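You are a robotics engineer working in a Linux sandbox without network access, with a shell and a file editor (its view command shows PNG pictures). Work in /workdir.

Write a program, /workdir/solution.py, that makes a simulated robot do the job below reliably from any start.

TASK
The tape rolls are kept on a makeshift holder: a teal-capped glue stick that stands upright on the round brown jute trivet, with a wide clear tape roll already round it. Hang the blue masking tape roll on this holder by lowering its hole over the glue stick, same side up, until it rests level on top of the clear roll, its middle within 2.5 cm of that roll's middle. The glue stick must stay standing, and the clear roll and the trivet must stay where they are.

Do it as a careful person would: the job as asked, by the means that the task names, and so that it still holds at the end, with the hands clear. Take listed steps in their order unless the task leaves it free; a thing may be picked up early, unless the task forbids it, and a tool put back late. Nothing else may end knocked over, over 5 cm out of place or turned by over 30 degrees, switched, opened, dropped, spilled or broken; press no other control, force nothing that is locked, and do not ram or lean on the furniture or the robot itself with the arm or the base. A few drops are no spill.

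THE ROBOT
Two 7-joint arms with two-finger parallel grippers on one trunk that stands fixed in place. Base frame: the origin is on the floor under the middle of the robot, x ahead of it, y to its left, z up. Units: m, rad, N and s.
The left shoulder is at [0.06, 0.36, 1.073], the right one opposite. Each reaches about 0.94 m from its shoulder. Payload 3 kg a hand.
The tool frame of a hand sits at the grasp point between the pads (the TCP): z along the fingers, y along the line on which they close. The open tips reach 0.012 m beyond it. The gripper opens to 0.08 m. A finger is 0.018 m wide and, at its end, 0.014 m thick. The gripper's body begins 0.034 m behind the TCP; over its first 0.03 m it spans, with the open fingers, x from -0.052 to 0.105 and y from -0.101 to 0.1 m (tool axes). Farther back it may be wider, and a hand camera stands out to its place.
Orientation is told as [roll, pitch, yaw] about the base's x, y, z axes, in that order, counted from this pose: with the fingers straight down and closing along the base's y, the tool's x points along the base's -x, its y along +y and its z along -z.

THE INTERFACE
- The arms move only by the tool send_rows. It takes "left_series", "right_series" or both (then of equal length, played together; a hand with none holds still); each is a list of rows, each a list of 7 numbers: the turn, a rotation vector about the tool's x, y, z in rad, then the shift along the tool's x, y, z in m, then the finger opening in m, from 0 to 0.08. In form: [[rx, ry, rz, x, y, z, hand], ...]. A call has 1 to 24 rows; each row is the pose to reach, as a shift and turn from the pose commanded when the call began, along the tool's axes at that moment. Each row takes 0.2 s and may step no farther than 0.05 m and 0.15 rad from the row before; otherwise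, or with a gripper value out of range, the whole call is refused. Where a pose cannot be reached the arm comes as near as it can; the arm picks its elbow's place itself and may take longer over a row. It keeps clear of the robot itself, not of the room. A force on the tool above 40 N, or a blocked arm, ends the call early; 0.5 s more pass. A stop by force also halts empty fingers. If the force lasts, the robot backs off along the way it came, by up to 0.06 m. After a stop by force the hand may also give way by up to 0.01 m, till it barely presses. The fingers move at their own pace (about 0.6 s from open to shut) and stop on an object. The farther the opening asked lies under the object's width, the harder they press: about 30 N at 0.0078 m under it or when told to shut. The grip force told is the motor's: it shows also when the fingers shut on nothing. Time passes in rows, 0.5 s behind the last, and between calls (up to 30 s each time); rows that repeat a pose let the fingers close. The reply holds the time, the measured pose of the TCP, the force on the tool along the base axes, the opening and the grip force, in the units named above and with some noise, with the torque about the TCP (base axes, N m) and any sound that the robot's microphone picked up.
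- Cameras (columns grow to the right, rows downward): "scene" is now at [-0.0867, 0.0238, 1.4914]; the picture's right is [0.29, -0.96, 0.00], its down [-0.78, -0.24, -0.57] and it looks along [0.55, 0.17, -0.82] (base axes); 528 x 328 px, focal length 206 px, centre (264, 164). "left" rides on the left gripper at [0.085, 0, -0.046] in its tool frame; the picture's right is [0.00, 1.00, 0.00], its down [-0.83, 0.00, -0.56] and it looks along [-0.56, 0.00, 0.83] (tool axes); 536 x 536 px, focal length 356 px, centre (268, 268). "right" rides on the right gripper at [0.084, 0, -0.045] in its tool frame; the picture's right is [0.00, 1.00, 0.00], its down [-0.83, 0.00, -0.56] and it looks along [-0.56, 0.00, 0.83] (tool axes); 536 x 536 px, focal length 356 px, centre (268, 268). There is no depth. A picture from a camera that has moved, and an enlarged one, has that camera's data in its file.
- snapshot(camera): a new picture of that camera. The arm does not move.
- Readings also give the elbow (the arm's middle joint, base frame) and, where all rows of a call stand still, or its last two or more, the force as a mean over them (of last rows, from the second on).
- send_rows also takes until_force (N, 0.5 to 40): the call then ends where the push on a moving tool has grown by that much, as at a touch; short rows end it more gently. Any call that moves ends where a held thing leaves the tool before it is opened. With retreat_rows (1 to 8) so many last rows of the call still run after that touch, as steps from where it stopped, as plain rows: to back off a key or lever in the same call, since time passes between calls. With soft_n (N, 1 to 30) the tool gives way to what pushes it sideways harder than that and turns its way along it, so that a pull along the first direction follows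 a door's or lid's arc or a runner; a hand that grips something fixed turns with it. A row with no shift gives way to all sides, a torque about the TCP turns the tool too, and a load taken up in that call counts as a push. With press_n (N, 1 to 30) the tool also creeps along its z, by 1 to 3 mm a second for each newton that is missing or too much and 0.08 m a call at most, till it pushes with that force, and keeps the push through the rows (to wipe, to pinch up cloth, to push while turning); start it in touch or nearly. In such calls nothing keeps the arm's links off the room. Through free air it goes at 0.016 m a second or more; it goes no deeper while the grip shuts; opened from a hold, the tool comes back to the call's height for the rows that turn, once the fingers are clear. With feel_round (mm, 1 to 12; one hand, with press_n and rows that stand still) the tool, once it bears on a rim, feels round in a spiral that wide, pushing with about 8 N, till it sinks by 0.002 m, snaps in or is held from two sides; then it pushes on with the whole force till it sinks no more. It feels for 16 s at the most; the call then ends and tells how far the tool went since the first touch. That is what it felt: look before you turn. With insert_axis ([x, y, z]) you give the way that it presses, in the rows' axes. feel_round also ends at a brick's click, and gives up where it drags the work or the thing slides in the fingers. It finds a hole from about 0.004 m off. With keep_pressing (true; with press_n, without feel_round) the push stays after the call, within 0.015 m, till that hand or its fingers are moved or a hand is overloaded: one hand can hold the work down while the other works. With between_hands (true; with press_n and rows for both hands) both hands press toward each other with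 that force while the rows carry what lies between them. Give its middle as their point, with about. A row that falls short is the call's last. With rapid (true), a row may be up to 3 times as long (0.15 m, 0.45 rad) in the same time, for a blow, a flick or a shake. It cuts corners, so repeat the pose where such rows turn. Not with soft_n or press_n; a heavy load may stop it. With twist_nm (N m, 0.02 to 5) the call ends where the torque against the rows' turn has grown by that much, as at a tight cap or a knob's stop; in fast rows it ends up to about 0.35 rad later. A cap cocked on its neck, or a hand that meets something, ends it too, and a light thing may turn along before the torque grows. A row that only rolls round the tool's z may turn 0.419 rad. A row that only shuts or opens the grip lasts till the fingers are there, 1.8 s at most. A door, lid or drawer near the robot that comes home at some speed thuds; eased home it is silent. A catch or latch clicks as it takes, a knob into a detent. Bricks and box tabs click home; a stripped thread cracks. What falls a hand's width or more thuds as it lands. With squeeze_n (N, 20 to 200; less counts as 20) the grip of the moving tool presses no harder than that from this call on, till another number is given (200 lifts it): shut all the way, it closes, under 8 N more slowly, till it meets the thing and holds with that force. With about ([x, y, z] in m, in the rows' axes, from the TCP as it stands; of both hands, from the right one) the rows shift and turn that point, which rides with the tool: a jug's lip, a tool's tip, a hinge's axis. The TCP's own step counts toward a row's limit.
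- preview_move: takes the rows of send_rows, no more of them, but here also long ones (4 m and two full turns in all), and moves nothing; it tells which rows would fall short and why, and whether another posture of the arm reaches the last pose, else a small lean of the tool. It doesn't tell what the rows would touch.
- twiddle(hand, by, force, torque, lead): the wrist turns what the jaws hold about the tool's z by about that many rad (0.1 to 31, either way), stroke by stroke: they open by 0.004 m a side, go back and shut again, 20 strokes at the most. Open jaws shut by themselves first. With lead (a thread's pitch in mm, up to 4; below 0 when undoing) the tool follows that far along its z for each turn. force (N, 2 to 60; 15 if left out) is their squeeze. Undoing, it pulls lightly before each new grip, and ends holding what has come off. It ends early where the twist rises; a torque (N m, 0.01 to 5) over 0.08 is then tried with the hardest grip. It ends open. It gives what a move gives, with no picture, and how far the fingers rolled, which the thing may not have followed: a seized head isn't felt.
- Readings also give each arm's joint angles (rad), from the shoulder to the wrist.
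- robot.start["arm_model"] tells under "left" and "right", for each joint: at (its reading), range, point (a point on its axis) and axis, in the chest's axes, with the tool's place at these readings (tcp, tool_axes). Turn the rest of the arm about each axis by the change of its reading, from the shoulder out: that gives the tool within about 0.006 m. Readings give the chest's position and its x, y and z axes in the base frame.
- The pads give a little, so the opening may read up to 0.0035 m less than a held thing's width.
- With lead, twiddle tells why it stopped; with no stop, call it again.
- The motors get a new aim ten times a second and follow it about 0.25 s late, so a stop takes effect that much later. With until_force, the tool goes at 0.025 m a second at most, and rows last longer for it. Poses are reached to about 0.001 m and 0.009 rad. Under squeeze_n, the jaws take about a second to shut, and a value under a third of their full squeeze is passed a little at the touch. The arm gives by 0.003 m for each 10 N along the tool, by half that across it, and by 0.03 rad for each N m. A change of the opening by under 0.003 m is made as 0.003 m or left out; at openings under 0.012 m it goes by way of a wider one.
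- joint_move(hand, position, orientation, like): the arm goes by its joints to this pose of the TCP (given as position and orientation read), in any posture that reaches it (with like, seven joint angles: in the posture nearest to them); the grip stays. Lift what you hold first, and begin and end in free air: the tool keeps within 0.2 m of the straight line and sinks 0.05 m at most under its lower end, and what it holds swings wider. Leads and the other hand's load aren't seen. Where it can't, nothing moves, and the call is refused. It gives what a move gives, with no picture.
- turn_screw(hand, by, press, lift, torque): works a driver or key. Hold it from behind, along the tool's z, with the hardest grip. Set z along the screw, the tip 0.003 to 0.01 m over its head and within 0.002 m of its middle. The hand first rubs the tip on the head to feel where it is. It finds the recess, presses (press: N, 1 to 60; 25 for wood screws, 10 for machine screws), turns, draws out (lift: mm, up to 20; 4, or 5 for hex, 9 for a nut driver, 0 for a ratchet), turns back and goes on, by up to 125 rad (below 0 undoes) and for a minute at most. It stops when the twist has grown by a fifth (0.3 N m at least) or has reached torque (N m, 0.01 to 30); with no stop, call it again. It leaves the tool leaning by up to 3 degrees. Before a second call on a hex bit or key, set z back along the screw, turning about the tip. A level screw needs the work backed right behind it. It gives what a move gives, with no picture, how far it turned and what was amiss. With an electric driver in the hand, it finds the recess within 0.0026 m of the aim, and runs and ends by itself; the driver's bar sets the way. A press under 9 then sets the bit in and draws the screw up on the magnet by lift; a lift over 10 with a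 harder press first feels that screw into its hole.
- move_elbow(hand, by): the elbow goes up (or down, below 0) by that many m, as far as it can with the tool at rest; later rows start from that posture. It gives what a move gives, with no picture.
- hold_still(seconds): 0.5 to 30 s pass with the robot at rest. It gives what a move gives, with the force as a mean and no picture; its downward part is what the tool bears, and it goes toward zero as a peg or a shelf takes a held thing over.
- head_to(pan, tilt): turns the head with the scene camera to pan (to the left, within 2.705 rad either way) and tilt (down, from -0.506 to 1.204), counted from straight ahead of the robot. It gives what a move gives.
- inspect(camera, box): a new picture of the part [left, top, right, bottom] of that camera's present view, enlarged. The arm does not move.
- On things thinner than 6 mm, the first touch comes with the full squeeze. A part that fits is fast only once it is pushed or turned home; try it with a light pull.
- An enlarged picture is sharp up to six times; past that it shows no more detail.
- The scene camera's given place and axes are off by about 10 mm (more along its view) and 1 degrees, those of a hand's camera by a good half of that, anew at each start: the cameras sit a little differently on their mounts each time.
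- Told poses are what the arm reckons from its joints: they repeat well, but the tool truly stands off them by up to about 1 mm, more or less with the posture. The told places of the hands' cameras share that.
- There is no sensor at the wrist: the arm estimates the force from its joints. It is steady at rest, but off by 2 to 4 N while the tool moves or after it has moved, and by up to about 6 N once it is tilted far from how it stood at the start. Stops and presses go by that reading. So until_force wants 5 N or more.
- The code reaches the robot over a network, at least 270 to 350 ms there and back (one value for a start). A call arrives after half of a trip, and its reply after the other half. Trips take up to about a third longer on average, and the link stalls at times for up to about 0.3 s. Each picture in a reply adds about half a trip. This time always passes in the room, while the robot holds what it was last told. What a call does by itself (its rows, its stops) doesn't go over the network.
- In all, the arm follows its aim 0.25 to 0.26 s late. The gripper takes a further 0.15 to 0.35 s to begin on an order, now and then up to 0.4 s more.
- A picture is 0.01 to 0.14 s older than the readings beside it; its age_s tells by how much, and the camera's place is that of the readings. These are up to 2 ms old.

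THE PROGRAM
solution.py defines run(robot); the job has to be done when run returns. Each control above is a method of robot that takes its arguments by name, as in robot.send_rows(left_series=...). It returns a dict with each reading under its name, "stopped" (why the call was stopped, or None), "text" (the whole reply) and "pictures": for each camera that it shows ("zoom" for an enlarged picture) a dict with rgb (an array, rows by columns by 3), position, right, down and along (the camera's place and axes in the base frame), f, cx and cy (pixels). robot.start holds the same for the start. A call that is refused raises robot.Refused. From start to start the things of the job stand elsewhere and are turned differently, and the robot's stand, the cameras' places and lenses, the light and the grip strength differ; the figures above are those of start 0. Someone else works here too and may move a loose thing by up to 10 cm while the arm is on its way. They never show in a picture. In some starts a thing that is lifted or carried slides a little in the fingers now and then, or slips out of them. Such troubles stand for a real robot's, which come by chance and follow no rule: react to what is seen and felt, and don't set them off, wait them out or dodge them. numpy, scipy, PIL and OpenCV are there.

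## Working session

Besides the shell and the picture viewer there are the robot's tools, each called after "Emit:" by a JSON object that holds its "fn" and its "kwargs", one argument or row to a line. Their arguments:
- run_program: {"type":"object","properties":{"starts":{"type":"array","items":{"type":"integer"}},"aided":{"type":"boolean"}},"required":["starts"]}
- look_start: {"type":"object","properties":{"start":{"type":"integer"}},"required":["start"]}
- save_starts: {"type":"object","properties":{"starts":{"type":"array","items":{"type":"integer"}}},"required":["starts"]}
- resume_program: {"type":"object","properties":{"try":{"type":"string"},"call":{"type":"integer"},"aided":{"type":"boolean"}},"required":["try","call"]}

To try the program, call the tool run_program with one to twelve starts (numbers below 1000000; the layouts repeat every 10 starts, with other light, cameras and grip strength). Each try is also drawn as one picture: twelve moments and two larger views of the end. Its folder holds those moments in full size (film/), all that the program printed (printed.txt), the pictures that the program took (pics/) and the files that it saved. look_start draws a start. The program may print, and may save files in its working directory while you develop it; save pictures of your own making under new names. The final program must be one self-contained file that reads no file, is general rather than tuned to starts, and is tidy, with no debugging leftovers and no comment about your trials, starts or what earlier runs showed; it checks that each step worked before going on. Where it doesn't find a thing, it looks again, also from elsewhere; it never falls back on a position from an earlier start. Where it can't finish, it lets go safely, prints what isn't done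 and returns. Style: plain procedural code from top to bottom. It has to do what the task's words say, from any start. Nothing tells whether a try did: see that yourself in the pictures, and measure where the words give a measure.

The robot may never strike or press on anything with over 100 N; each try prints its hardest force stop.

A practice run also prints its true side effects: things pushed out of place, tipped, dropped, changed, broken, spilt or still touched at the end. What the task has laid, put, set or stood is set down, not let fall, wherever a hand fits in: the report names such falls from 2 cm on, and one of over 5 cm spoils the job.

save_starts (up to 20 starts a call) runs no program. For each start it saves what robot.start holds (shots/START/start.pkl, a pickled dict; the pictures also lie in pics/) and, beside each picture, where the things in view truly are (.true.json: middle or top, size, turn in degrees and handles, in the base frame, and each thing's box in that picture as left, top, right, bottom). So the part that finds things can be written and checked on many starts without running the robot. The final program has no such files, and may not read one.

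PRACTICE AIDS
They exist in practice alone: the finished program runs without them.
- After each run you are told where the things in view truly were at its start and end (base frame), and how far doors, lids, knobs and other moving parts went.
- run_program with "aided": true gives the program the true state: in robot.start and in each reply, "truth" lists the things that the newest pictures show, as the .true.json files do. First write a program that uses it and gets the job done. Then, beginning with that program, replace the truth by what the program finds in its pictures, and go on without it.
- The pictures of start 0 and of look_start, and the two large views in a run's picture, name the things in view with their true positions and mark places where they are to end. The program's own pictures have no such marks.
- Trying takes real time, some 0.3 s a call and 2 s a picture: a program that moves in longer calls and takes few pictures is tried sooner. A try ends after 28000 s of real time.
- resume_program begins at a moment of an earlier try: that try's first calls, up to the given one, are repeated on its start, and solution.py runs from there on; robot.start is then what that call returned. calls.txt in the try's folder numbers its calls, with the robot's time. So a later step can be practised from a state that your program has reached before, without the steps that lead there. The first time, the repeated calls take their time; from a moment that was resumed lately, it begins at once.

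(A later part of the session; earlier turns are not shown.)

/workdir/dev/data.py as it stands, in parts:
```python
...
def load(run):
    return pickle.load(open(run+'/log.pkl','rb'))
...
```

```bash
cd /workdir; cat runs/005_start0/out.txt; ls runs/005_start0; cat solution.py
```

```text
[0.192, 0.237, 0.166, 2.117, -1.311, 0.037, -1.859] [0.6408, -0.0607, 1.0199] [0.009, 0.78, -2.787] 10.0
[ 0.6  -0.2   0.78] -8 {'stopped': None, 'text': 'every row is in reach', 'every row is in reach': '', 'truth': [{'name': 'masking tape', 'centre': [0.762, -0.107, 0.772], 'size': [0.112, 0.112, 0.025], 'yaw': 154.0, 'tilt': 0, 'foot_top_z': [0.76, 0.785]}, {'name': 'wide tape roll', 'centre': [0.78, 0.1, 0.79], 'size': [0.084, 0.082, 0.046], 'yaw': -90.0, 'tilt': 0, 'foot_top_z': [0.767, 0.813]}, {'name': 'glue stick cap', 'centre': [0.78, 0.1, 0.849], 'size': [0.025, 0.024, 0.031], 'yaw': -90.0, 'tilt': 0, 'foot_top_z': [0.833, 0.864]}, {'name': 'glue stick', 'centre': [0.78, 0.1, 0.808], 'size': [0.025, 0.024, 0.083], 'yaw': -90.0, 'tilt': 0, 'foot_top_z': [0.767, 0.85]}, {'name': 'round jute trivet', 'centre': [0.78, 0.1, 0.763], 'size': [0.132, 0.132, 0.007], 'yaw': -90.0, 'tilt': 0, 'foot_top_z': [0.76, 0.767]}], 'pictures': {}}
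[ 0.56 -0.26  0.78] -8 {'stopped': None, 'text': 'every row is in reach', 'every row is in reach': '', 'truth': [{'name': 'masking tape', 'centre': [0.762, -0.107, 0.772], 'size': [0.112, 0.112, 0.025], 'yaw': 154.0, 'tilt': 0, 'foot_top_z': [0.76, 0.785]}, {'name': 'wide tape roll', 'centre': [0.78, 0.1, 0.79], 'size': [0.084, 0.082, 0.046], 'yaw': -90.0, 'tilt': 0, 'foot_top_z': [0.767, 0.813]}, {'name': 'glue stick cap', 'centre': [0.78, 0.1, 0.849], 'size': [0.025, 0.024, 0.031], 'yaw': -90.0, 'tilt': 0, 'foot_top_z': [0.833, 0.864]}, {'name': 'glue stick', 'centre': [0.78, 0.1, 0.808], 'size': [0.025, 0.024, 0.083], 'yaw': -90.0, 'tilt': 0, 'foot_top_z': [0.767, 0.85]}, {'name': 'round jute trivet', 'centre': [0.78, 0.1, 0.763], 'size': [0.132, 0.132, 0.007], 'yaw': -90.0, 'tilt': 0, 'foot_top_z': [0.76, 0.767]}], 'pictures': {}}
[0.6  0.05 0.78] -8 {'stopped': None, 'text': 'every row is in reach', 'every row is in reach': '', 'truth': [{'name': 'masking tape', 'centre': [0.762, -0.107, 0.772], 'size': [0.112, 0.112, 0.025], 'yaw': 154.0, 'tilt': 0, 'foot_top_z': [0.76, 0.785]}, {'name': 'wide tape roll', 'centre': [0.78, 0.1, 0.79], 'size': [0.084, 0.082, 0.046], 'yaw': -90.0, 'tilt': 0, 'foot_top_z': [0.767, 0.813]}, {'name': 'glue stick cap', 'centre': [0.78, 0.1, 0.849], 'size': [0.025, 0.024, 0.031], 'yaw': -90.0, 'tilt': 0, 'foot_top_z': [0.833, 0.864]}, {'name': 'glue stick', 'centre': [0.78, 0.1, 0.808], 'size': [0.025, 0.024, 0.083], 'yaw': -90.0, 'tilt': 0, 'foot_top_z': [0.767, 0.85]}, {'name': 'round jute trivet', 'centre': [0.78, 0.1, 0.763], 'size': [0.132, 0.132, 0.007], 'yaw': -90.0, 'tilt': 0, 'foot_top_z': [0.76, 0.767]}], 'pictures': {}}
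[ 0.93 -0.15  0.78] -8 {'stopped': None, 'text': 'every row is in reach', 'every row is in reach': '', 'truth': [{'name': 'masking tape', 'centre': [0.762, -0.107, 0.772], 'size': [0.112, 0.112, 0.025], 'yaw': 154.0, 'tilt': 0, 'foot_top_z': [0.76, 0.785]}, {'name': 'wide tape roll', 'centre': [0.78, 0.1, 0.79], 'size': [0.084, 0.082, 0.046], 'yaw': -90.0, 'tilt': 0, 'foot_top_z': [0.767, 0.813]}, {'name': 'glue stick cap', 'centre': [0.78, 0.1, 0.849], 'size': [0.025, 0.024, 0.031], 'yaw': -90.0, 'tilt': 0, 'foot_top_z': [0.833, 0.864]}, {'name': 'glue stick', 'centre': [0.78, 0.1, 0.808], 'size': [0.025, 0.024, 0.083], 'yaw': -90.0, 'tilt': 0, 'foot_top_z': [0.767, 0.85]}, {'name': 'round jute trivet', 'centre': [0.78, 0.1, 0.763], 'size': [0.132, 0.132, 0.007], 'yaw': -90.0, 'tilt': 0, 'foot_top_z': [0.76, 0.767]}], 'pictures': {}}
[ 1.   -0.15  0.78] -8 {'stopped': None, 'text': 'right hand would fall short: row 1, 2 (row 1: the arm is stretched; short by 0.041 m and 0.035 rad; no clear posture reaches the last pose from here)', 'right hand would fall short': 'row 1, 2 (row 1: the arm is stretched; short by 0.041 m and 0.035 rad; no clear posture reaches the last pose from here)', 'truth': [{'name': 'masking tape', 'centre': [0.762, -0.107, 0.772], 'size': [0.112, 0.112, 0.025], 'yaw': 154.0, 'tilt': 0, 'foot_top_z': [0.76, 0.785]}, {'name': 'wide tape roll', 'centre': [0.78, 0.1, 0.79], 'size': [0.084, 0.082, 0.046], 'yaw': -90.0, 'tilt': 0, 'foot_top_z': [0.767, 0.813]}, {'name': 'glue stick cap', 'centre': [0.78, 0.1, 0.849], 'size': [0.025, 0.024, 0.031], 'yaw': -90.0, 'tilt': 0, 'foot_top_z': [0.833, 0.864]}, {'name': 'glue stick', 'centre': [0.78, 0.1, 0.808], 'size': [0.025, 0.024, 0.083], 'yaw': -90.0, 'tilt': 0, 'foot_top_z': [0.767, 0.85]}, {'name': 'round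 jute trivet', 'centre': [0.78, 0.1, 0.763], 'size': [0.132, 0.132, 0.007], 'yaw': -90.0, 'tilt': 0, 'foot_top_z': [0.76, 0.767]}], 'pictures': {}}
[ 0.75 -0.1   0.78] 60 {'stopped': None, 'text': 'right hand would fall short: row 1, 2 (row 1: joint 2, 7 at its end (1 is at the shoulder); short by 0.033 m and 0.192 rad; another posture of the arm reaches the last pose)', 'right hand would fall short': 'row 1, 2 (row 1: joint 2, 7 at its end (1 is at the shoulder); short by 0.033 m and 0.192 rad; another posture of the arm reaches the last pose)', 'truth': [{'name': 'masking tape', 'centre': [0.762, -0.107, 0.772], 'size': [0.112, 0.112, 0.025], 'yaw': 154.0, 'tilt': 0, 'foot_top_z': [0.76, 0.785]}, {'name': 'wide tape roll', 'centre': [0.78, 0.1, 0.79], 'size': [0.084, 0.082, 0.046], 'yaw': -90.0, 'tilt': 0, 'foot_top_z': [0.767, 0.813]}, {'name': 'glue stick cap', 'centre': [0.78, 0.1, 0.849], 'size': [0.025, 0.024, 0.031], 'yaw': -90.0, 'tilt': 0, 'foot_top_z': [0.833, 0.864]}, {'name': 'glue stick', 'centre': [0.78, 0.1, 0.808], 'size': [0.025, 0.024, 0.083], 'yaw': -90.0, 'tilt': 0, 'foot_top_z': [0.767, 0.85]}, {'name': 'round jute trivet', 'centre': [0.78, 0.1, 0.763], 'size': [0.132, 0.132, 0.007], 'yaw': -90.0, 'tilt': 0, 'foot_top_z': [0.76, 0.767]}], 'pictures': {}}
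[ 0.75 -0.1   0.78] -60 {'stopped': None, 'text': 'every row is in reach', 'every row is in reach': '', 'truth': [{'name': 'masking tape', 'centre': [0.762, -0.107, 0.772], 'size': [0.112, 0.112, 0.025], 'yaw': 154.0, 'tilt': 0, 'foot_top_z': [0.76, 0.785]}, {'name': 'wide tape roll', 'centre': [0.78, 0.1, 0.79], 'size': [0.084, 0.082, 0.046], 'yaw': -90.0, 'tilt': 0, 'foot_top_z': [0.767, 0.813]}, {'name': 'glue stick cap', 'centre': [0.78, 0.1, 0.849], 'size': [0.025, 0.024, 0.031], 'yaw': -90.0, 'tilt': 0, 'foot_top_z': [0.833, 0.864]}, {'name': 'glue stick', 'centre': [0.78, 0.1, 0.808], 'size': [0.025, 0.024, 0.083], 'yaw': -90.0, 'tilt': 0, 'foot_top_z': [0.767, 0.85]}, {'name': 'round jute trivet', 'centre': [0.78, 0.1, 0.763], 'size': [0.132, 0.132, 0.007], 'yaw': -90.0, 'tilt': 0, 'foot_top_z': [0.76, 0.767]}], 'pictures': {}}
[ 0.75 -0.1   0.78] -90 {'stopped': None, 'text': 'every row is in reach', 'every row is in reach': '', 'truth': [{'name': 'masking tape', 'centre': [0.762, -0.107, 0.772], 'size': [0.112, 0.112, 0.025], 'yaw': 154.0, 'tilt': 0, 'foot_top_z': [0.76, 0.785]}, {'name': 'wide tape roll', 'centre': [0.78, 0.1, 0.79], 'size': [0.084, 0.082, 0.046], 'yaw': -90.0, 'tilt': 0, 'foot_top_z': [0.767, 0.813]}, {'name': 'glue stick cap', 'centre': [0.78, 0.1, 0.849], 'size': [0.025, 0.024, 0.031], 'yaw': -90.0, 'tilt': 0, 'foot_top_z': [0.833, 0.864]}, {'name': 'glue stick', 'centre': [0.78, 0.1, 0.808], 'size': [0.025, 0.024, 0.083], 'yaw': -90.0, 'tilt': 0, 'foot_top_z': [0.767, 0.85]}, {'name': 'round jute trivet', 'centre': [0.78, 0.1, 0.763], 'size': [0.132, 0.132, 0.007], 'yaw': -90.0, 'tilt': 0, 'foot_top_z': [0.76, 0.767]}], 'pictures': {}}
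[ 0.7  -0.5   0.78] -8 {'stopped': None, 'text': 'every row is in reach', 'every row is in reach': '', 'truth': [{'name': 'masking tape', 'centre': [0.762, -0.107, 0.772], 'size': [0.112, 0.112, 0.025], 'yaw': 154.0, 'tilt': 0, 'foot_top_z': [0.76, 0.785]}, {'name': 'wide tape roll', 'centre': [0.78, 0.1, 0.79], 'size': [0.084, 0.082, 0.046], 'yaw': -90.0, 'tilt': 0, 'foot_top_z': [0.767, 0.813]}, {'name': 'glue stick cap', 'centre': [0.78, 0.1, 0.849], 'size': [0.025, 0.024, 0.031], 'yaw': -90.0, 'tilt': 0, 'foot_top_z': [0.833, 0.864]}, {'name': 'glue stick', 'centre': [0.78, 0.1, 0.808], 'size': [0.025, 0.024, 0.083], 'yaw': -90.0, 'tilt': 0, 'foot_top_z': [0.767, 0.85]}, {'name': 'round jute trivet', 'centre': [0.78, 0.1, 0.763], 'size': [0.132, 0.132, 0.007], 'yaw': -90.0, 'tilt': 0, 'foot_top_z': [0.76, 0.767]}], 'pictures': {}}
7 roll [ 0.038 -0.182  0.012] 0 cap [-0.021  0.034  0.069] 50
10 roll [ 0.022 -0.036  0.043] 37 cap [-0.039  0.052  0.067] 52
12 roll [ 0.009 -0.03   0.044] 33 cap [-0.035  0.07   0.067] 52
14 roll [ 0.01  -0.037  0.039] 32 cap [-0.037  0.077  0.067] 52
16 roll [ 0.01  -0.037  0.039] 32 cap [-0.037  0.077  0.067] 52
4 roll [ 0.01  -0.034  0.019] 0 cap [-0.045  0.093  0.059] 59
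2 roll [-0.001 -0.005  0.047] 33 cap [-0.042  0.088  0.066] 53
0 roll [ 0.    -0.007  0.047] 33 cap [-0.042  0.087  0.066] 53
-2 roll [ 0.    -0.007  0.047] 33 cap [-0.042  0.087  0.066] 53
calls.txt
film
film.png
log.pkl
out.txt
pics
printed.txt
solution.py
import pickle
import numpy as np
from scipy.spatial.transform import Rotation as Rot
R0=np.diag([-1.,1,-1]); UP=np.array([0,0,1.])
LOG=[]
def axes(a): return Rot.from_euler('xyz',a).as_matrix()@R0
def pose(r,hand):
    a=np.array(r[hand+'_orientation'],float)
    mid=np.radians(80 if hand=='right' else -80)
    a[2]=(a[2]-mid+np.pi)%(2*np.pi)-np.pi+mid
    return np.array(r[hand+'_position'],float),a
def rows_to(r,hand,p,a,w,step=0.035):
    p0,a0=pose(r,hand); Rc=axes(a0); p=np.array(p,float); a=np.array(a,float)
    n=max(1,int(np.ceil(max(np.linalg.norm(p-p0)/step,np.abs(a-a0).sum()/0.14))))
    return [[*map(float,Rot.from_matrix(Rc.T@axes(a0+(a-a0)*k/n)).as_rotvec()),*map(float,Rc.T@(p-p0)*k/n),w] for k in range(1,n+1)]
def move(robot,r,hand,p,a,w,step=0.035,**kw):
    for _ in range(4):
        rows=rows_to(r,hand,p,a,w,step)
        r=robot.send_rows(**{hand+'_series':rows[:24]},**kw)
        if len(rows)<=24 or r['stopped']: break
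    pp,aa=pose(r,hand)
    pass
    extra=[l for l in r['text'].split('\n') if not l.startswith(('time','left_','right_','chest','head','right joints','left joints'))]
    pass
    return r
def things(r):
    t=r.get('truth'); 
    if isinstance(t,dict): t=t['things']
    return {x['name']:x for x in t}
def snap(robot,r,cam,tag):
    s=robot.snapshot(camera=cam)
    LOG.append((tag,cam,s['pictures'][cam],{k:v for k,v in r.items() if k not in('pictures','truth')},s.get('truth')))
    pickle.dump(LOG,open('log.pkl','wb'))
    T=things(s)
    pass
    return T
LEAN=np.radians(45); SH=np.array([.06,-.36,0])
def work(c,d=-8):
    az=np.arctan2(*(c-SH)[1::-1])+np.radians(d)
    return np.array([0,LEAN,az+np.pi]),np.array([np.cos(az),np.sin(az),0]),np.array([np.sin(az),-np.cos(az),0])
def run(robot):
    r=robot.start; T=things(r); out=open('out.txt','w')
    B=np.array(T['masking tape']['centre']); H=np.array(T['wide tape roll']['centre']); H[2]=0.76; B[2]=0.785
    r=move(robot,r,'left',[0.48,0.42,1.08],[0,0,0],0.08)
    r=move(robot,r,'right',[.64,-.06,1.02],[0,LEAN,np.radians(200)],0.08); print(r['right_joint angles'],r['right_position'],r['right_orientation'],r['time'],file=out)
    for c,d in [((.6,-.2),-8),((.56,-.26),-8),((.6,.05),-8),((.93,-.15),-8),((1.0,-.15),-8),((.75,-.1),60),((.75,-.1),-60),((.75,-.1),-90),((.7,-.5),-8)]:
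        c=np.r_[c,.78]; a,u,s=work(c,d); p0,a0=pose(r,'right'); Rc=axes(a0)
        rows=[[*map(float,Rot.from_matrix(Rc.T@axes(a)).as_rotvec()),*map(float,Rc.T@(c+.047*s+h*UP-p0)),.04] for h in(.13,0)]
        print(c,d,robot.preview_move(right_series=rows),file=out)
    for off in (7,10,12,14,16,4,2,0,-2):
        B=np.array(T['masking tape']['centre'])+[0,0,.0125]
        a,u,s=work(B); G=B+0.047*s-0.007*UP-0.003*axes(a)[:,2]
        if B[2]<.8:
            r=move(robot,r,'right',G+0.06*UP,a,0.036)
            r=move(robot,r,'right',G,a,0.036,step=0.01)
            r=robot.send_rows(right_series=[[0,0,0,0,0,0,0.0]]*2)
            r=move(robot,r,'right',G+0.125*UP,a,0.0,step=0.02); home=(G,a)
        a,u,s=work(H); o=off*1e-3*(0.9*s-0.43*u)
        P=H+o+0.047*s+(0.078-0.007)*UP-0.003*axes(a)[:,2]
        r=move(robot,r,'right',P+0.072*UP,a,0.0,step=0.02)
        r=move(robot,r,'right',P+0.015*UP,a,0.0,step=0.01); T=snap(robot,r,'right','low')
        P=P+(H+o-np.array(T['masking tape']['centre']))*[1,1,0]
        r=move(robot,r,'right',P+0.012*UP,a,0.0,step=0.01)
        r=move(robot,r,'right',P-0.006*UP,a,0.0,step=0.003,until_force=5)
        w=r['right_gripper_width']+0.008
        r=robot.send_rows(right_series=[[0,0,0,0,0,0,w]]*2); r=robot.hold_still(seconds=1); T=snap(robot,r,'right','open')
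        print(off,'roll',np.round(np.array(T['masking tape']['centre'])-H,3),T['masking tape']['tilt'],'cap',np.round(np.array(T['glue stick cap']['centre'])-H,3),T['glue stick cap']['tilt'],file=out,flush=True)
        r=robot.send_rows(right_series=[[0,0,0,0,0,0,0.0]]*2)
        p,a=pose(r,'right')
        r=move(robot,r,'right',p+0.072*UP,a,0,step=0.01); T=snap(robot,r,'right','up')
```

```bash
cd /workdir; cat dev/lib.py; echo ------; cat dev/vis.py; ls dev
```

```text
import pickle
import numpy as np
from scipy.spatial.transform import Rotation as Rot
R0=np.diag([-1.,1,-1]); UP=np.array([0,0,1.])
LOG=[]
def axes(a): return Rot.from_euler('xyz',a).as_matrix()@R0
def pose(r,hand):
    a=np.array(r[hand+'_orientation'],float)
    mid=np.radians(80 if hand=='right' else -80)
    a[2]=(a[2]-mid+np.pi)%(2*np.pi)-np.pi+mid
    return np.array(r[hand+'_position'],float),a
def rows_to(r,hand,p,a,w,step=0.035):
    p0,a0=pose(r,hand); Rc=axes(a0); p=np.array(p,float); a=np.array(a,float)
    n=max(1,int(np.ceil(max(np.linalg.norm(p-p0)/step,np.abs(a-a0).sum()/0.14))))
    return [[*map(float,Rot.from_matrix(Rc.T@axes(a0+(a-a0)*k/n)).as_rotvec()),*map(float,Rc.T@(p-p0)*k/n),w] for k in range(1,n+1)]
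def move(robot,r,hand,p,a,w,step=0.035,**kw):
    for _ in range(4):
        rows=rows_to(r,hand,p,a,w,step)
        r=robot.send_rows(**{hand+'_series':rows[:24]},**kw)
        if len(rows)<=24 or r['stopped']: break
    pp,aa=pose(r,hand)
    print('move',hand,'t',r['time'],'err',np.round(pp-p,4),np.round(aa-a,3),'stop',r['stopped'],'w',r[hand+'_gripper_width'],r[hand+'_grasp_force'],'F',r[hand+'_ft_force'],'q',r[hand+'_joint angles'])
    extra=[l for l in r['text'].split('\n') if not l.startswith(('time','left_','right_','chest','head','right joints','left joints'))]
    if extra: print('   extra',extra)
    return r
def things(r):
    t=r.get('truth'); 
    if isinstance(t,dict): t=t['things']
    return {x['name']:x for x in t}
def snap(robot,r,cam,tag):
    s=robot.snapshot(camera=cam)
    LOG.append((tag,cam,s['pictures'][cam],{k:v for k,v in r.items() if k not in('pictures','truth')},s.get('truth')))
    pickle.dump(LOG,open('log.pkl','wb'))
    T=things(s)
    if 'masking tape' in T: print('   ',tag,cam,T['masking tape']['centre'],T['masking tape'].get('tilt'))
    return T
------
import cv2
import numpy as np
from scipy.ndimage import map_coordinates
from scipy.optimize import least_squares
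from scipy.spatial.transform import Rotation

UP = np.array([0.0, 0.0, 1.0])
ROLL_RADIUS, ROLL_CORE, ROLL_BORE, ROLL_HEIGHT = 0.056, 0.0412, 0.038, 0.025
CAP_RADIUS, CAP_HEIGHT, STICK_TOP = 0.0123, 0.036, 0.104
CLEAR_RADIUS, CLEAR_BORE, CLEAR_TOP = 0.042, 0.0372, 0.053
TRIVET_RADIUS, TRIVET_EDGE = 0.0663, 0.003

def unit(v):
    return v / np.linalg.norm(v, axis=-1, keepdims=True)

def make_view(picture, camera, mount):
    rgb = picture["rgb"].astype(np.float32)
    some = rgb[::4, ::4].reshape(-1, 3)
    pale = some[(some.min(1) > np.maximum(90, 0.7 * some.max(1))) & (some.max(1) < 250)]
    white = np.median(pale, axis=0) if len(pale) > 200 else np.ones(3, np.float32)
    return {"camera": camera, "mount": mount, "rgb": cv2.GaussianBlur(rgb * white.mean() / white, (0, 0), 0.8),
            "origin": np.array(picture["position"], float), "f": picture["f"],
            "centre": np.array([picture["cx"], picture["cy"]]) - 0.5,
            "axes": np.column_stack([picture["right"], picture["down"], picture["along"]])}

def camera_pose(view):
    return (view["origin"] + view["axes"] @ view["mount"][:3],
            view["axes"] @ Rotation.from_rotvec(view["mount"][3:]).as_matrix())

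def project(view, points):
    origin, axes = camera_pose(view)
    local = (points - origin) @ axes
    return view["centre"] + view["f"] * local[..., :2] / np.maximum(local[..., 2:], 1e-3)

def rays(view, pixels):
    origin, axes = camera_pose(view)
    return origin, np.c_[(pixels - view["centre"]) / view["f"], np.ones(len(pixels))] @ axes.T

def sharpest(view, pixels, normals, reach, rising=False):
    """Moves each pixel along its normal to the strongest edge; also gives the edge's strength."""
    steps = np.arange(-reach, reach + 0.01, 0.25)
    spots = pixels[:, None] + steps[:, None] * normals[:, None]
    colours = np.stack([map_coordinates(view["rgb"][..., c], [spots[..., 1], spots[..., 0]], order=1, cval=np.nan)
                        for c in range(3)], axis=-1)
    change = np.nan_to_num(colours[:, 4:] - colours[:, :-4])
    strength = np.maximum(change.mean(-1), 0) if rising else np.linalg.norm(change, axis=-1)
    peak = strength.max(1, keepdims=True)
    near = np.abs(steps[2:-2] - steps[2:-2][strength.argmax(1), None]) <= 1.5
    weight = np.maximum(strength - 0.7 * peak, 0) * near + 1e-9
    return pixels + normals * (weight @ steps[2:-2] / weight.sum(1))[:, None], peak[:, 0]

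def outlines(view, colour):
    red, green, blue = np.log(view["rgb"] + 12).transpose(2, 0, 1)
    if colour == "blue":
        mask = (blue - red > 0.33) & (blue - green > 0.2)
    else:
        mask = (green - red > 0.25) & (blue - green > -0.25) & (blue - green < 0.1)
    mask = cv2.morphologyEx(mask.astype(np.uint8), cv2.MORPH_OPEN, np.ones((3, 3), np.uint8))
    count, labels, stats, _ = cv2.connectedComponentsWithStats(cv2.dilate(mask, np.ones((7, 7), np.uint8)))
    dy, dx = np.gradient(cv2.GaussianBlur(mask.astype(np.float32), (0, 0), 1.5))
    found = []
    for label in 1 + np.argsort(-stats[1:, cv2.CC_STAT_AREA])[:4]:
        patch = mask * (labels == label)
        if patch.sum() < 120:
            continue
        edge = np.vstack(cv2.findContours(patch, cv2.RETR_LIST, cv2.CHAIN_APPROX_NONE)[0])[:, 0]
        edge = edge[(edge > 4).all(1) & (edge < np.array(mask.shape[::-1]) - 5).all(1)]
        edge = edge[::1 + len(edge) // 300]
        if len(edge) >= 30:
            normals = -unit(np.c_[dx[edge[:, 1], edge[:, 0]], dy[edge[:, 1], edge[:, 0]]] + 1e-9)
            found.append(sharpest(view, edge + 0.5 * normals, normals, 3)[0])
    return found

def cylinder_miss(view, pixels, top, normal, radius, height):
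    """How far, in pixels, each pixel lies outside the outline of a cylinder that hangs from the point top."""
    origin, ray = rays(view, pixels)
    sink = np.minimum(ray @ normal, -1e-3)
    flat = ray - np.outer(ray @ normal, normal)
    above = (origin - top) @ normal
    aside = origin - top - above * normal
    depth = np.clip(-(flat @ aside) / ((flat ** 2).sum(1) + 1e-12), -above / sink, -(above + height) / sink)
    spoke = aside + depth[:, None] * flat
    slant = np.hypot(sink, (unit(spoke) * ray).sum(1))
    return (np.linalg.norm(spoke, axis=1) - radius) * -sink / slant * view["f"] / np.maximum(depth, 0.02)

def miss(view, thing, pixels, top, normal=UP):
    if thing == "roll":
        outer = cylinder_miss(view, pixels, top, normal, ROLL_RADIUS, ROLL_HEIGHT)
        inner = cylinder_miss(view, pixels, top, normal, ROLL_CORE, 0)
        return np.where(np.abs(outer) < np.abs(inner), outer, inner)
    radius, height = {"cap": (CAP_RADIUS, CAP_HEIGHT), "rim": (CLEAR_BORE, 0), "trivet": (TRIVET_RADIUS, 0)}[thing]
    return cylinder_miss(view, pixels, top, normal, radius, height)

def soften(errors, scale):
    return np.sign(errors) * np.sqrt(np.log1p((errors / scale) ** 2))

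def solve(errors, start, scales=(0.7,)):
    for scale in scales:
        start = least_squares(errors, start, args=(scale,), x_scale=0.01, max_nfev=40, ftol=1e-5).x
    return start

def best_shift(view, points, normals, shifts):
    """The shift of a dark thing's edge points at which the picture turns brightest along their normals."""
    pixels = project(view, points + shifts[:, None])
    inner, outer = (map_coordinates(view["rgb"].mean(-1), (pixels + side * normals).T[::-1], order=1, cval=np.nan)
                    for side in (-2, 2))
    return shifts[np.nan_to_num(np.clip(outer - inner, -20, 40)).sum(0).argmax()]

def grid(step, *spans):
    return np.stack(np.meshgrid(*(np.arange(-s, s + 1e-6, step) for s in spans)), -1).reshape(-1, 3)

def circle_edge(view, centre, radius, wander=0.015):
    turn = np.linspace(0, 2 * np.pi, 120, endpoint=False)
    ring = centre + radius * np.c_[np.cos(turn), np.sin(turn), 0 * turn]
    pixels = project(view, ring)
    normals = unit(np.roll(pixels, -1, 0) - np.roll(pixels, 1, 0))[:, ::-1] * [-1, 1]
    ring = ring + best_shift(view, ring, normals, grid(0.001, wander, wander, 0))
    pixels, strength = sharpest(view, project(view, ring), normals, 4, rising=True)
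    return pixels[strength > 10]

PAD = np.array([.0088, -.0057, .0088, .0078, .0120, .0055, 0.0, 0.0092])
def pad_points(view, position, axes, opening, P=None):
    P = PAD if P is None else P
    profile = [(P[0], P[1]), (P[2], P[3]), (P[5], P[4])]
    points, normals = [], []
    for side in (-1, 1):
        corners = position + np.array([(s * x, side * (opening / 2 + y), z) for x, z in profile for s in (-1, 1)
                                       for y in P[6:8]]) @ axes.T
        hull = corners[cv2.convexHull(project(view, corners).astype(np.float32), returnPoints=False)[:, 0]]
        for a, b in zip(hull, np.roll(hull, -1, 0)):
            edge = project(view, b) - project(view, a)
            for share in (np.arange(int(np.linalg.norm(edge) / 3)) + 0.5) / max(1, int(np.linalg.norm(edge) / 3)):
                points.append(a + share * (b - a))
                normals.append(unit(edge)[::-1] * [1, -1])
    return np.array(points), np.array(normals)

def calibrate(view, position, axes, opening):
    mount = np.zeros(6)
    points, normals = pad_points(dict(view, mount=mount), position, axes, opening)
    shifts = grid(0.001, 0.013, 0.013, 0.013) * [1, 1, 2]
    mount[:3] = -best_shift(dict(view, mount=mount), points[::3], normals[::3], shifts @ view["axes"].T) @ view["axes"]
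    for reach in (6, 3):
        points, normals = pad_points(dict(view, mount=mount), position, axes, opening)
        pixels, strength = sharpest(view, project(dict(view, mount=mount), points), normals, reach, rising=True)
        def gaps(m):
            return ((project(dict(view, mount=m), points) - pixels) * normals).sum(1)[strength > 8]
        mount = solve(lambda m, scale: np.r_[soften(gaps(m), scale), m[3:5] / 0.001, m[5] / 0.006], mount, (2, 0.7))
    return mount, (np.abs(gaps(mount)) < 1).sum() / len(points)

def leaning(x):
    return unit(np.array([x[0], x[1], 1.0]))

def first_guess(view, pixels, size):
    (u, v), radius = cv2.minEnclosingCircle(pixels.astype(np.float32))
    origin, ray = rays(view, np.array([[u, v]]))
    return origin + ray[0] * view["f"] * size / (2 * radius)

def fit_roll(view, pixels, start, scales):
    x = solve(lambda x, scale: np.r_[soften(miss(view, "roll", pixels, x[:3], leaning(x[3:])), scale), x[3:] / 0.2], start, scales)
    return x, np.abs(miss(view, "roll", pixels, x[:3], leaning(x[3:])))

def see_roll(view, guess=None):
    pieces = outlines(view, "blue")
    best = None
    for pixels in pieces:
        for top in ([] if guess is None else [guess]) + [first_guess(view, pixels, 2.1 * ROLL_RADIUS)]:
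            x = solve(lambda x, scale: soften(miss(view, "roll", pixels, x), scale), top, (10, 3))
            x, errors = fit_roll(view, pixels, np.r_[x, 0, 0], (3, 0.7))
            share = np.mean(errors < 1.5)
            if best is None or share > best[1]: best = x, share
            if share > 0.6: break
        if share > 0.6: break
    if best is None: return None
    x, errors = fit_roll(view, np.vstack(pieces), best[0], (0.7,))
    return x[:3], leaning(x[3:]), best[1]

def see_holder(view):
    for cap in outlines(view, "teal"):
        top = solve(lambda x, scale: soften(miss(view, "cap", cap, x), scale), first_guess(view, cap, 0.035), (5, 0.7))
        share = np.mean(np.abs(miss(view, "cap", cap, top)) < 1.5)
        if share < 0.5: continue
        x = np.r_[top[:2], top[:2], top[:2], top[2] - STICK_TOP]
        for _ in range(2):
            parts = [("cap", cap, STICK_TOP),
                     ("rim", circle_edge(view, np.r_[x[2:4], x[6] + CLEAR_TOP], CLEAR_BORE), CLEAR_TOP),
                     ("trivet", circle_edge(view, np.r_[x[4:6], x[6] + TRIVET_EDGE], TRIVET_RADIUS), TRIVET_EDGE)]
            def gaps(x):
                return [miss(view, name, pixels, np.r_[x[2 * i:2 * i + 2], x[6] + z]) for i, (name, pixels, z) in enumerate(parts)]
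            x = solve(lambda x, scale: soften(np.concatenate(gaps(x)), scale), x, (3, 0.7))
        return x, share, [int((np.abs(g) < 1).sum()) for g in gaps(x)]
clr.py
data.py
kin.py
lib.py
mont.py
t1.py
t2.py
t3.py
t4.py
t5.py
t6.py
vis.py
```

```bash
cd /workdir; cat runs/005_start0/calls.txt | cut -c1-200 | head -40; python3 - <<'E'
import pickle
L=pickle.load(open('runs/005_start0/log.pkl','rb'))
for tag,cam,pic,r,t in L[:6]:
    if isinstance(t,dict): t=t['things']
    print(tag,r['right_position'],r['right_gripper_width'],r['stopped'],[(x['name'],x['centre'],x['tilt']) for x in t if x['name'] in('masking tape','glue stick cap')])
E
```

```text
1 2.1 s send_rows
2 7.8 s send_rows
3 10.0 s send_rows
4 10.4 s preview_move
5 10.8 s preview_move
6 11.1 s preview_move
7 11.5 s preview_move
8 11.8 s preview_move
9 12.1 s preview_move
10 12.4 s preview_move
11 12.8 s preview_move
12 13.2 s preview_move
13 16.2 s send_rows
14 18.4 s send_rows
15 20.9 s send_rows
16 23.1 s send_rows
17 26.1 s send_rows
18 28.2 s send_rows
19 28.6 s snapshot
20 33.9 s send_rows
21 35.7 s send_rows
22 37.3 s send_rows
23 39.1 s hold_still
24 39.5 s snapshot
25 41.2 s send_rows
26 43.7 s send_rows
27 44.1 s snapshot
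28 48.0 s send_rows
29 50.9 s send_rows
30 52.7 s send_rows
31 55.0 s send_rows
32 57.8 s send_rows
33 59.8 s send_rows
34 60.1 s snapshot
35 61.5 s send_rows
36 63.5 s send_rows
37 65.2 s send_rows
38 67.0 s hold_still
39 67.4 s snapshot
40 69.3 s send_rows
low [0.7964, 0.0497, 0.848] 0.0 None [('masking tape', [0.818, -0.082, 0.772], 0), ('glue stick cap', [0.78, 0.1, 0.849], 0)]
open [0.7582, 0.2237, 0.8379] 0.0082 None [('masking tape', [0.818, -0.082, 0.772], 0), ('glue stick cap', [0.759, 0.134, 0.829], 50)]
up [0.7579, 0.2244, 0.9103] 0.0 None [('masking tape', [0.818, -0.082, 0.772], 0), ('glue stick cap', [0.759, 0.134, 0.829], 50)]
low [0.7973, 0.047, 0.8524] 0.0191 None [('masking tape', [0.779, 0.09, 0.85], 6), ('glue stick cap', [0.758, 0.134, 0.824], 54)]
open [0.7987, 0.0461, 0.8336] 0.0273 None [('masking tape', [0.802, 0.064, 0.803], 37), ('glue stick cap', [0.741, 0.152, 0.827], 52)]
up [0.7992, 0.0458, 0.9051] 0.0 None [('masking tape', [0.802, 0.064, 0.803], 37), ('glue stick cap', [0.741, 0.152, 0.827], 52)]
```

View /workdir/runs/005_start0/film.png

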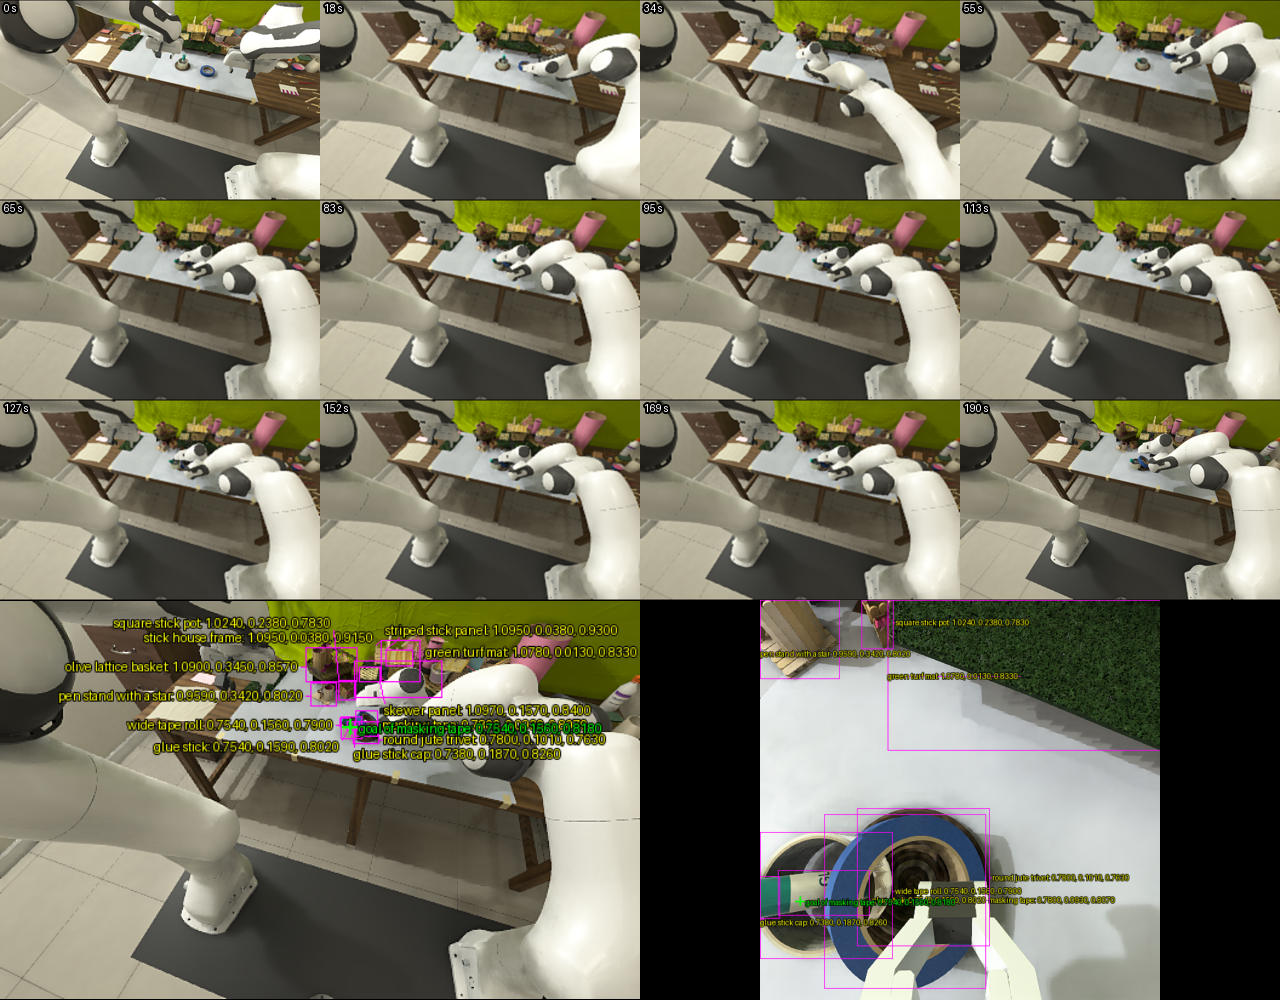

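```bash
cd /workdir; cat dev/clr.py; echo -----; cat dev/data.py; echo -----; cat dev/t6.py; echo ----; cat dev/mont.py; nproc; python3 - <<'E'
import pickle
L=pickle.load(open('runs/004_start2/log.pkl','rb'))
for tag,cam,pic,r,t in L: print(tag,cam,r['right_position'],r['right_gripper_width'],r['stopped'])
s=pickle.load(open('shots/0/start.pkl','rb')); print([k for k in s])
E
```

```text
import numpy as np
from kin import *
# finger outer surface (convex hull), tool coordinates relative to pad centre
def finger():
    P=[]
    for z in np.linspace(0.012,-0.034,47):
        th=np.interp(-z,[-0.012,0.023,0.034],[0.0145,0.026,0.026]); w=np.interp(-z,[0.006,0.023],[0.009,0.0105])
        for x in np.linspace(-w,w,9): P.append((x,th,z-0.003))
    return np.array(P)
F=finger()
for lean in (0,25,35,40,45,50):
    a=np.radians(lean); t=F[:,0]*np.cos(a)+F[:,2]*np.sin(a); h=F[:,0]*np.sin(a)-F[:,2]*np.cos(a)-0.007
    half=0.009*(np.cos(a)+np.sin(a)); rad=np.sqrt(.038**2-half**2)-F[:,1]
    m=h<0.026+0.003
    out=[]
    for off in (0,0.005,0.007):
        best=max((np.min(np.hypot(rad[m]+off*np.cos(b)-0.003,t[m]-off*np.sin(b)))-0.0125,np.degrees(b)) for b in np.radians(np.arange(0,90,5)))
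        out.append('off %.0f: %.1f mm @%.0f'%(off*1e3,best[0]*1e3,best[1]))
    print(lean,'(jaws opened 3 mm a side)',out)
S=np.array([.06,-.36])
for name,c,zs in [('H1',(.83,.05),(.83,.91)),('H0',(.78,.1),(.83,.91)),('H3',(.73,.05),(.83,.91)),('H83_10',(.83,.1),(.83,.91)),('R1',(.882,-.151),(.78,.91)),('R8',(.667,-.102),(.78,.91)),('near',(.6,-.2),(.78,.91)),('nearer',(.56,-.26),(.78,.91))]:
    c=np.array(c); az0=np.arctan2(*(c-S)[::-1])
    for daz in (0,-15):
        az=az0+np.radians(daz); R=tool(az,np.radians(45)); g=c+0.047*np.array([np.sin(az),-np.cos(az)])
        print(name,daz,*['| e%.3f %s'%(e,np.round(q,2)) for q,e in (ik('right',np.r_[g,z],R,np.array([.4,.7,0,1.2,0,.5,-3.0])) for z in zs)])
-----
import pickle,glob,numpy as np
def load(run):
    return pickle.load(open(run+'/log.pkl','rb'))
def truth(e):
    t=e[4]; t=t['things'] if isinstance(t,dict) else t
    return {x['name']:x for x in t}
RUNS=['/workdir/runs/003_start0']+[f'/workdir/runs/004_start{s}' for s in range(1,13)]
def proj(p,X):
    d=np.asarray(X)-p['position']; z=d@p['along']
    return np.stack([p['cx']+p['f']*(d@p['right'])/z,p['cy']+p['f']*(d@p['down'])/z],-1)
-----
from data import *; from vis import *
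np.set_printoptions(linewidth=220,suppress=True,precision=1)
for s,run in enumerate(RUNS):
    L=load(run); m=pickle.load(open(run+'/pad.pkl','rb')); line=str(s)
    for e in L:
        if e[1]=='right' and e[0] in('shut','lift','hover','low') and e[3]['right_gripper_width']>.01:
            v=make_view(e[2],'right',m); c=np.array(truth(e)['masking tape']['centre'])+[0,0,.0125]
            c,n,q=see_roll(v,c); cl=(c-v['origin'])@v['axes']; nl=n@v['axes']
            if e[0]=='shut': c0,n0=cl,nl
            else: line+=' | %s %s %s'%(e[0],(cl-c0)*1e3,np.degrees(nl-n0)[:2])
    print(line)
----
import sys,pickle,cv2,numpy as np
L=pickle.load(open(sys.argv[1]+'/log.pkl','rb')); S=int(sys.argv[2]) if len(sys.argv)>2 else 360
sel=sys.argv[3].split(',') if len(sys.argv)>3 else None
ims=[]
for i,e in enumerate(L):
    if sel and e[0] not in sel: continue
    im=cv2.resize(e[2]['rgb'],(S,S),interpolation=cv2.INTER_AREA)[:,:,::-1].copy(); cv2.putText(im,f'{i} {e[0]} {e[1]}',(4,16),0,0.55,(0,0,255),2); ims.append(im)
n=1500//S
while len(ims)%n: ims.append(np.zeros_like(ims[0]))
cv2.imwrite('/tmp/z.png',np.vstack([np.hstack(ims[i:i+n]) for i in range(0,len(ims),n)]))
2
obs left [0.6319, -0.2554, 1.0229] 0.08 None
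v1 right [0.6915, -0.0065, 1.0] 0.08 None
v2 right [0.7409, -0.0865, 0.9996] 0.08 None
v3 right [0.7061, -0.035, 0.9595] 0.08 None
over right [0.7734, -0.1362, 0.8908] 0.045 None
pre right [0.8074, -0.161, 0.8206] 0.045 None
down right [0.8094, -0.1614, 0.7804] 0.045 None
shut right [0.8093, -0.1612, 0.7803] 0.0194 None
lift right [0.8081, -0.1611, 0.8483] 0.0 stopped in row 4 (right hand): the held thing left the tool; the commanded pose is now the measured one
lift left [0.8081, -0.1611, 0.8483] 0.0 stopped in row 4 (right hand): the held thing left the tool; the commanded pose is now the measured one
lost right [0.7022, -0.0236, 0.9596] 0.0795 None
over right [0.7724, -0.1378, 0.8905] 0.0446 None
pre right [0.807, -0.1639, 0.8201] 0.0446 None
down right [0.8076, -0.1624, 0.7803] 0.0446 None
shut right [0.8075, -0.1624, 0.78] 0.0194 None
lift right [0.8065, -0.1627, 0.8933] 0.0 stopped in row 7 (right hand): the held thing left the tool; the commanded pose is now the measured one
lift left [0.8065, -0.1627, 0.8933] 0.0 stopped in row 7 (right hand): the held thing left the tool; the commanded pose is now the measured one
lost right [0.7027, -0.0239, 0.9598] 0.0795 None
over right [0.7794, -0.1541, 0.891] 0.0446 None
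pre right [0.8134, -0.1798, 0.8211] 0.0446 None
down right [0.813, -0.1798, 0.7794] 0.0446 None
shut right [0.813, -0.1797, 0.7792] 0.0192 None
lift right [0.8125, -0.1786, 0.9048] 0.0192 None
lift left [0.8125, -0.1786, 0.9048] 0.0192 None
hover right [0.798, 0.0488, 0.9039] 0.019 None
hover left [0.798, 0.0488, 0.9039] 0.019 None
low right [0.7975, 0.0507, 0.853] 0.019 None
low left [0.7975, 0.0507, 0.853] 0.019 None
touch right [0.7968, 0.0507, 0.8325] 0.019 stopped in row 9 (right hand): the force on the tool changed by as much as was asked; the commanded pose now lies on the row's line, as far along as the tool got
touch left [0.7968, 0.0507, 0.8325] 0.019 stopped in row 9 (right hand): the force on the tool changed by as much as was asked; the commanded pose now lies on the row's line, as far along as the tool got
open left [0.7975, 0.0503, 0.8321] 0.027 None
end right [0.7335, 0.0581, 0.9602] 0.0798 None
end left [0.7335, 0.0581, 0.9602] 0.0798 None
['stopped', 'text', 'time', 'left_position', 'left_orientation', 'left_ft_force', 'left_torque', 'left_gripper_width', 'left_grasp_force', 'left_joint angles', 'left_elbow', 'right_position', 'right_orientation', 'right_ft_force', 'right_torque', 'right_gripper_width', 'right_grasp_force', 'right_joint angles', 'right_elbow', 'chest position', 'chest axes', 'head pan, tilt', 'pictures', 'arm_model']
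```

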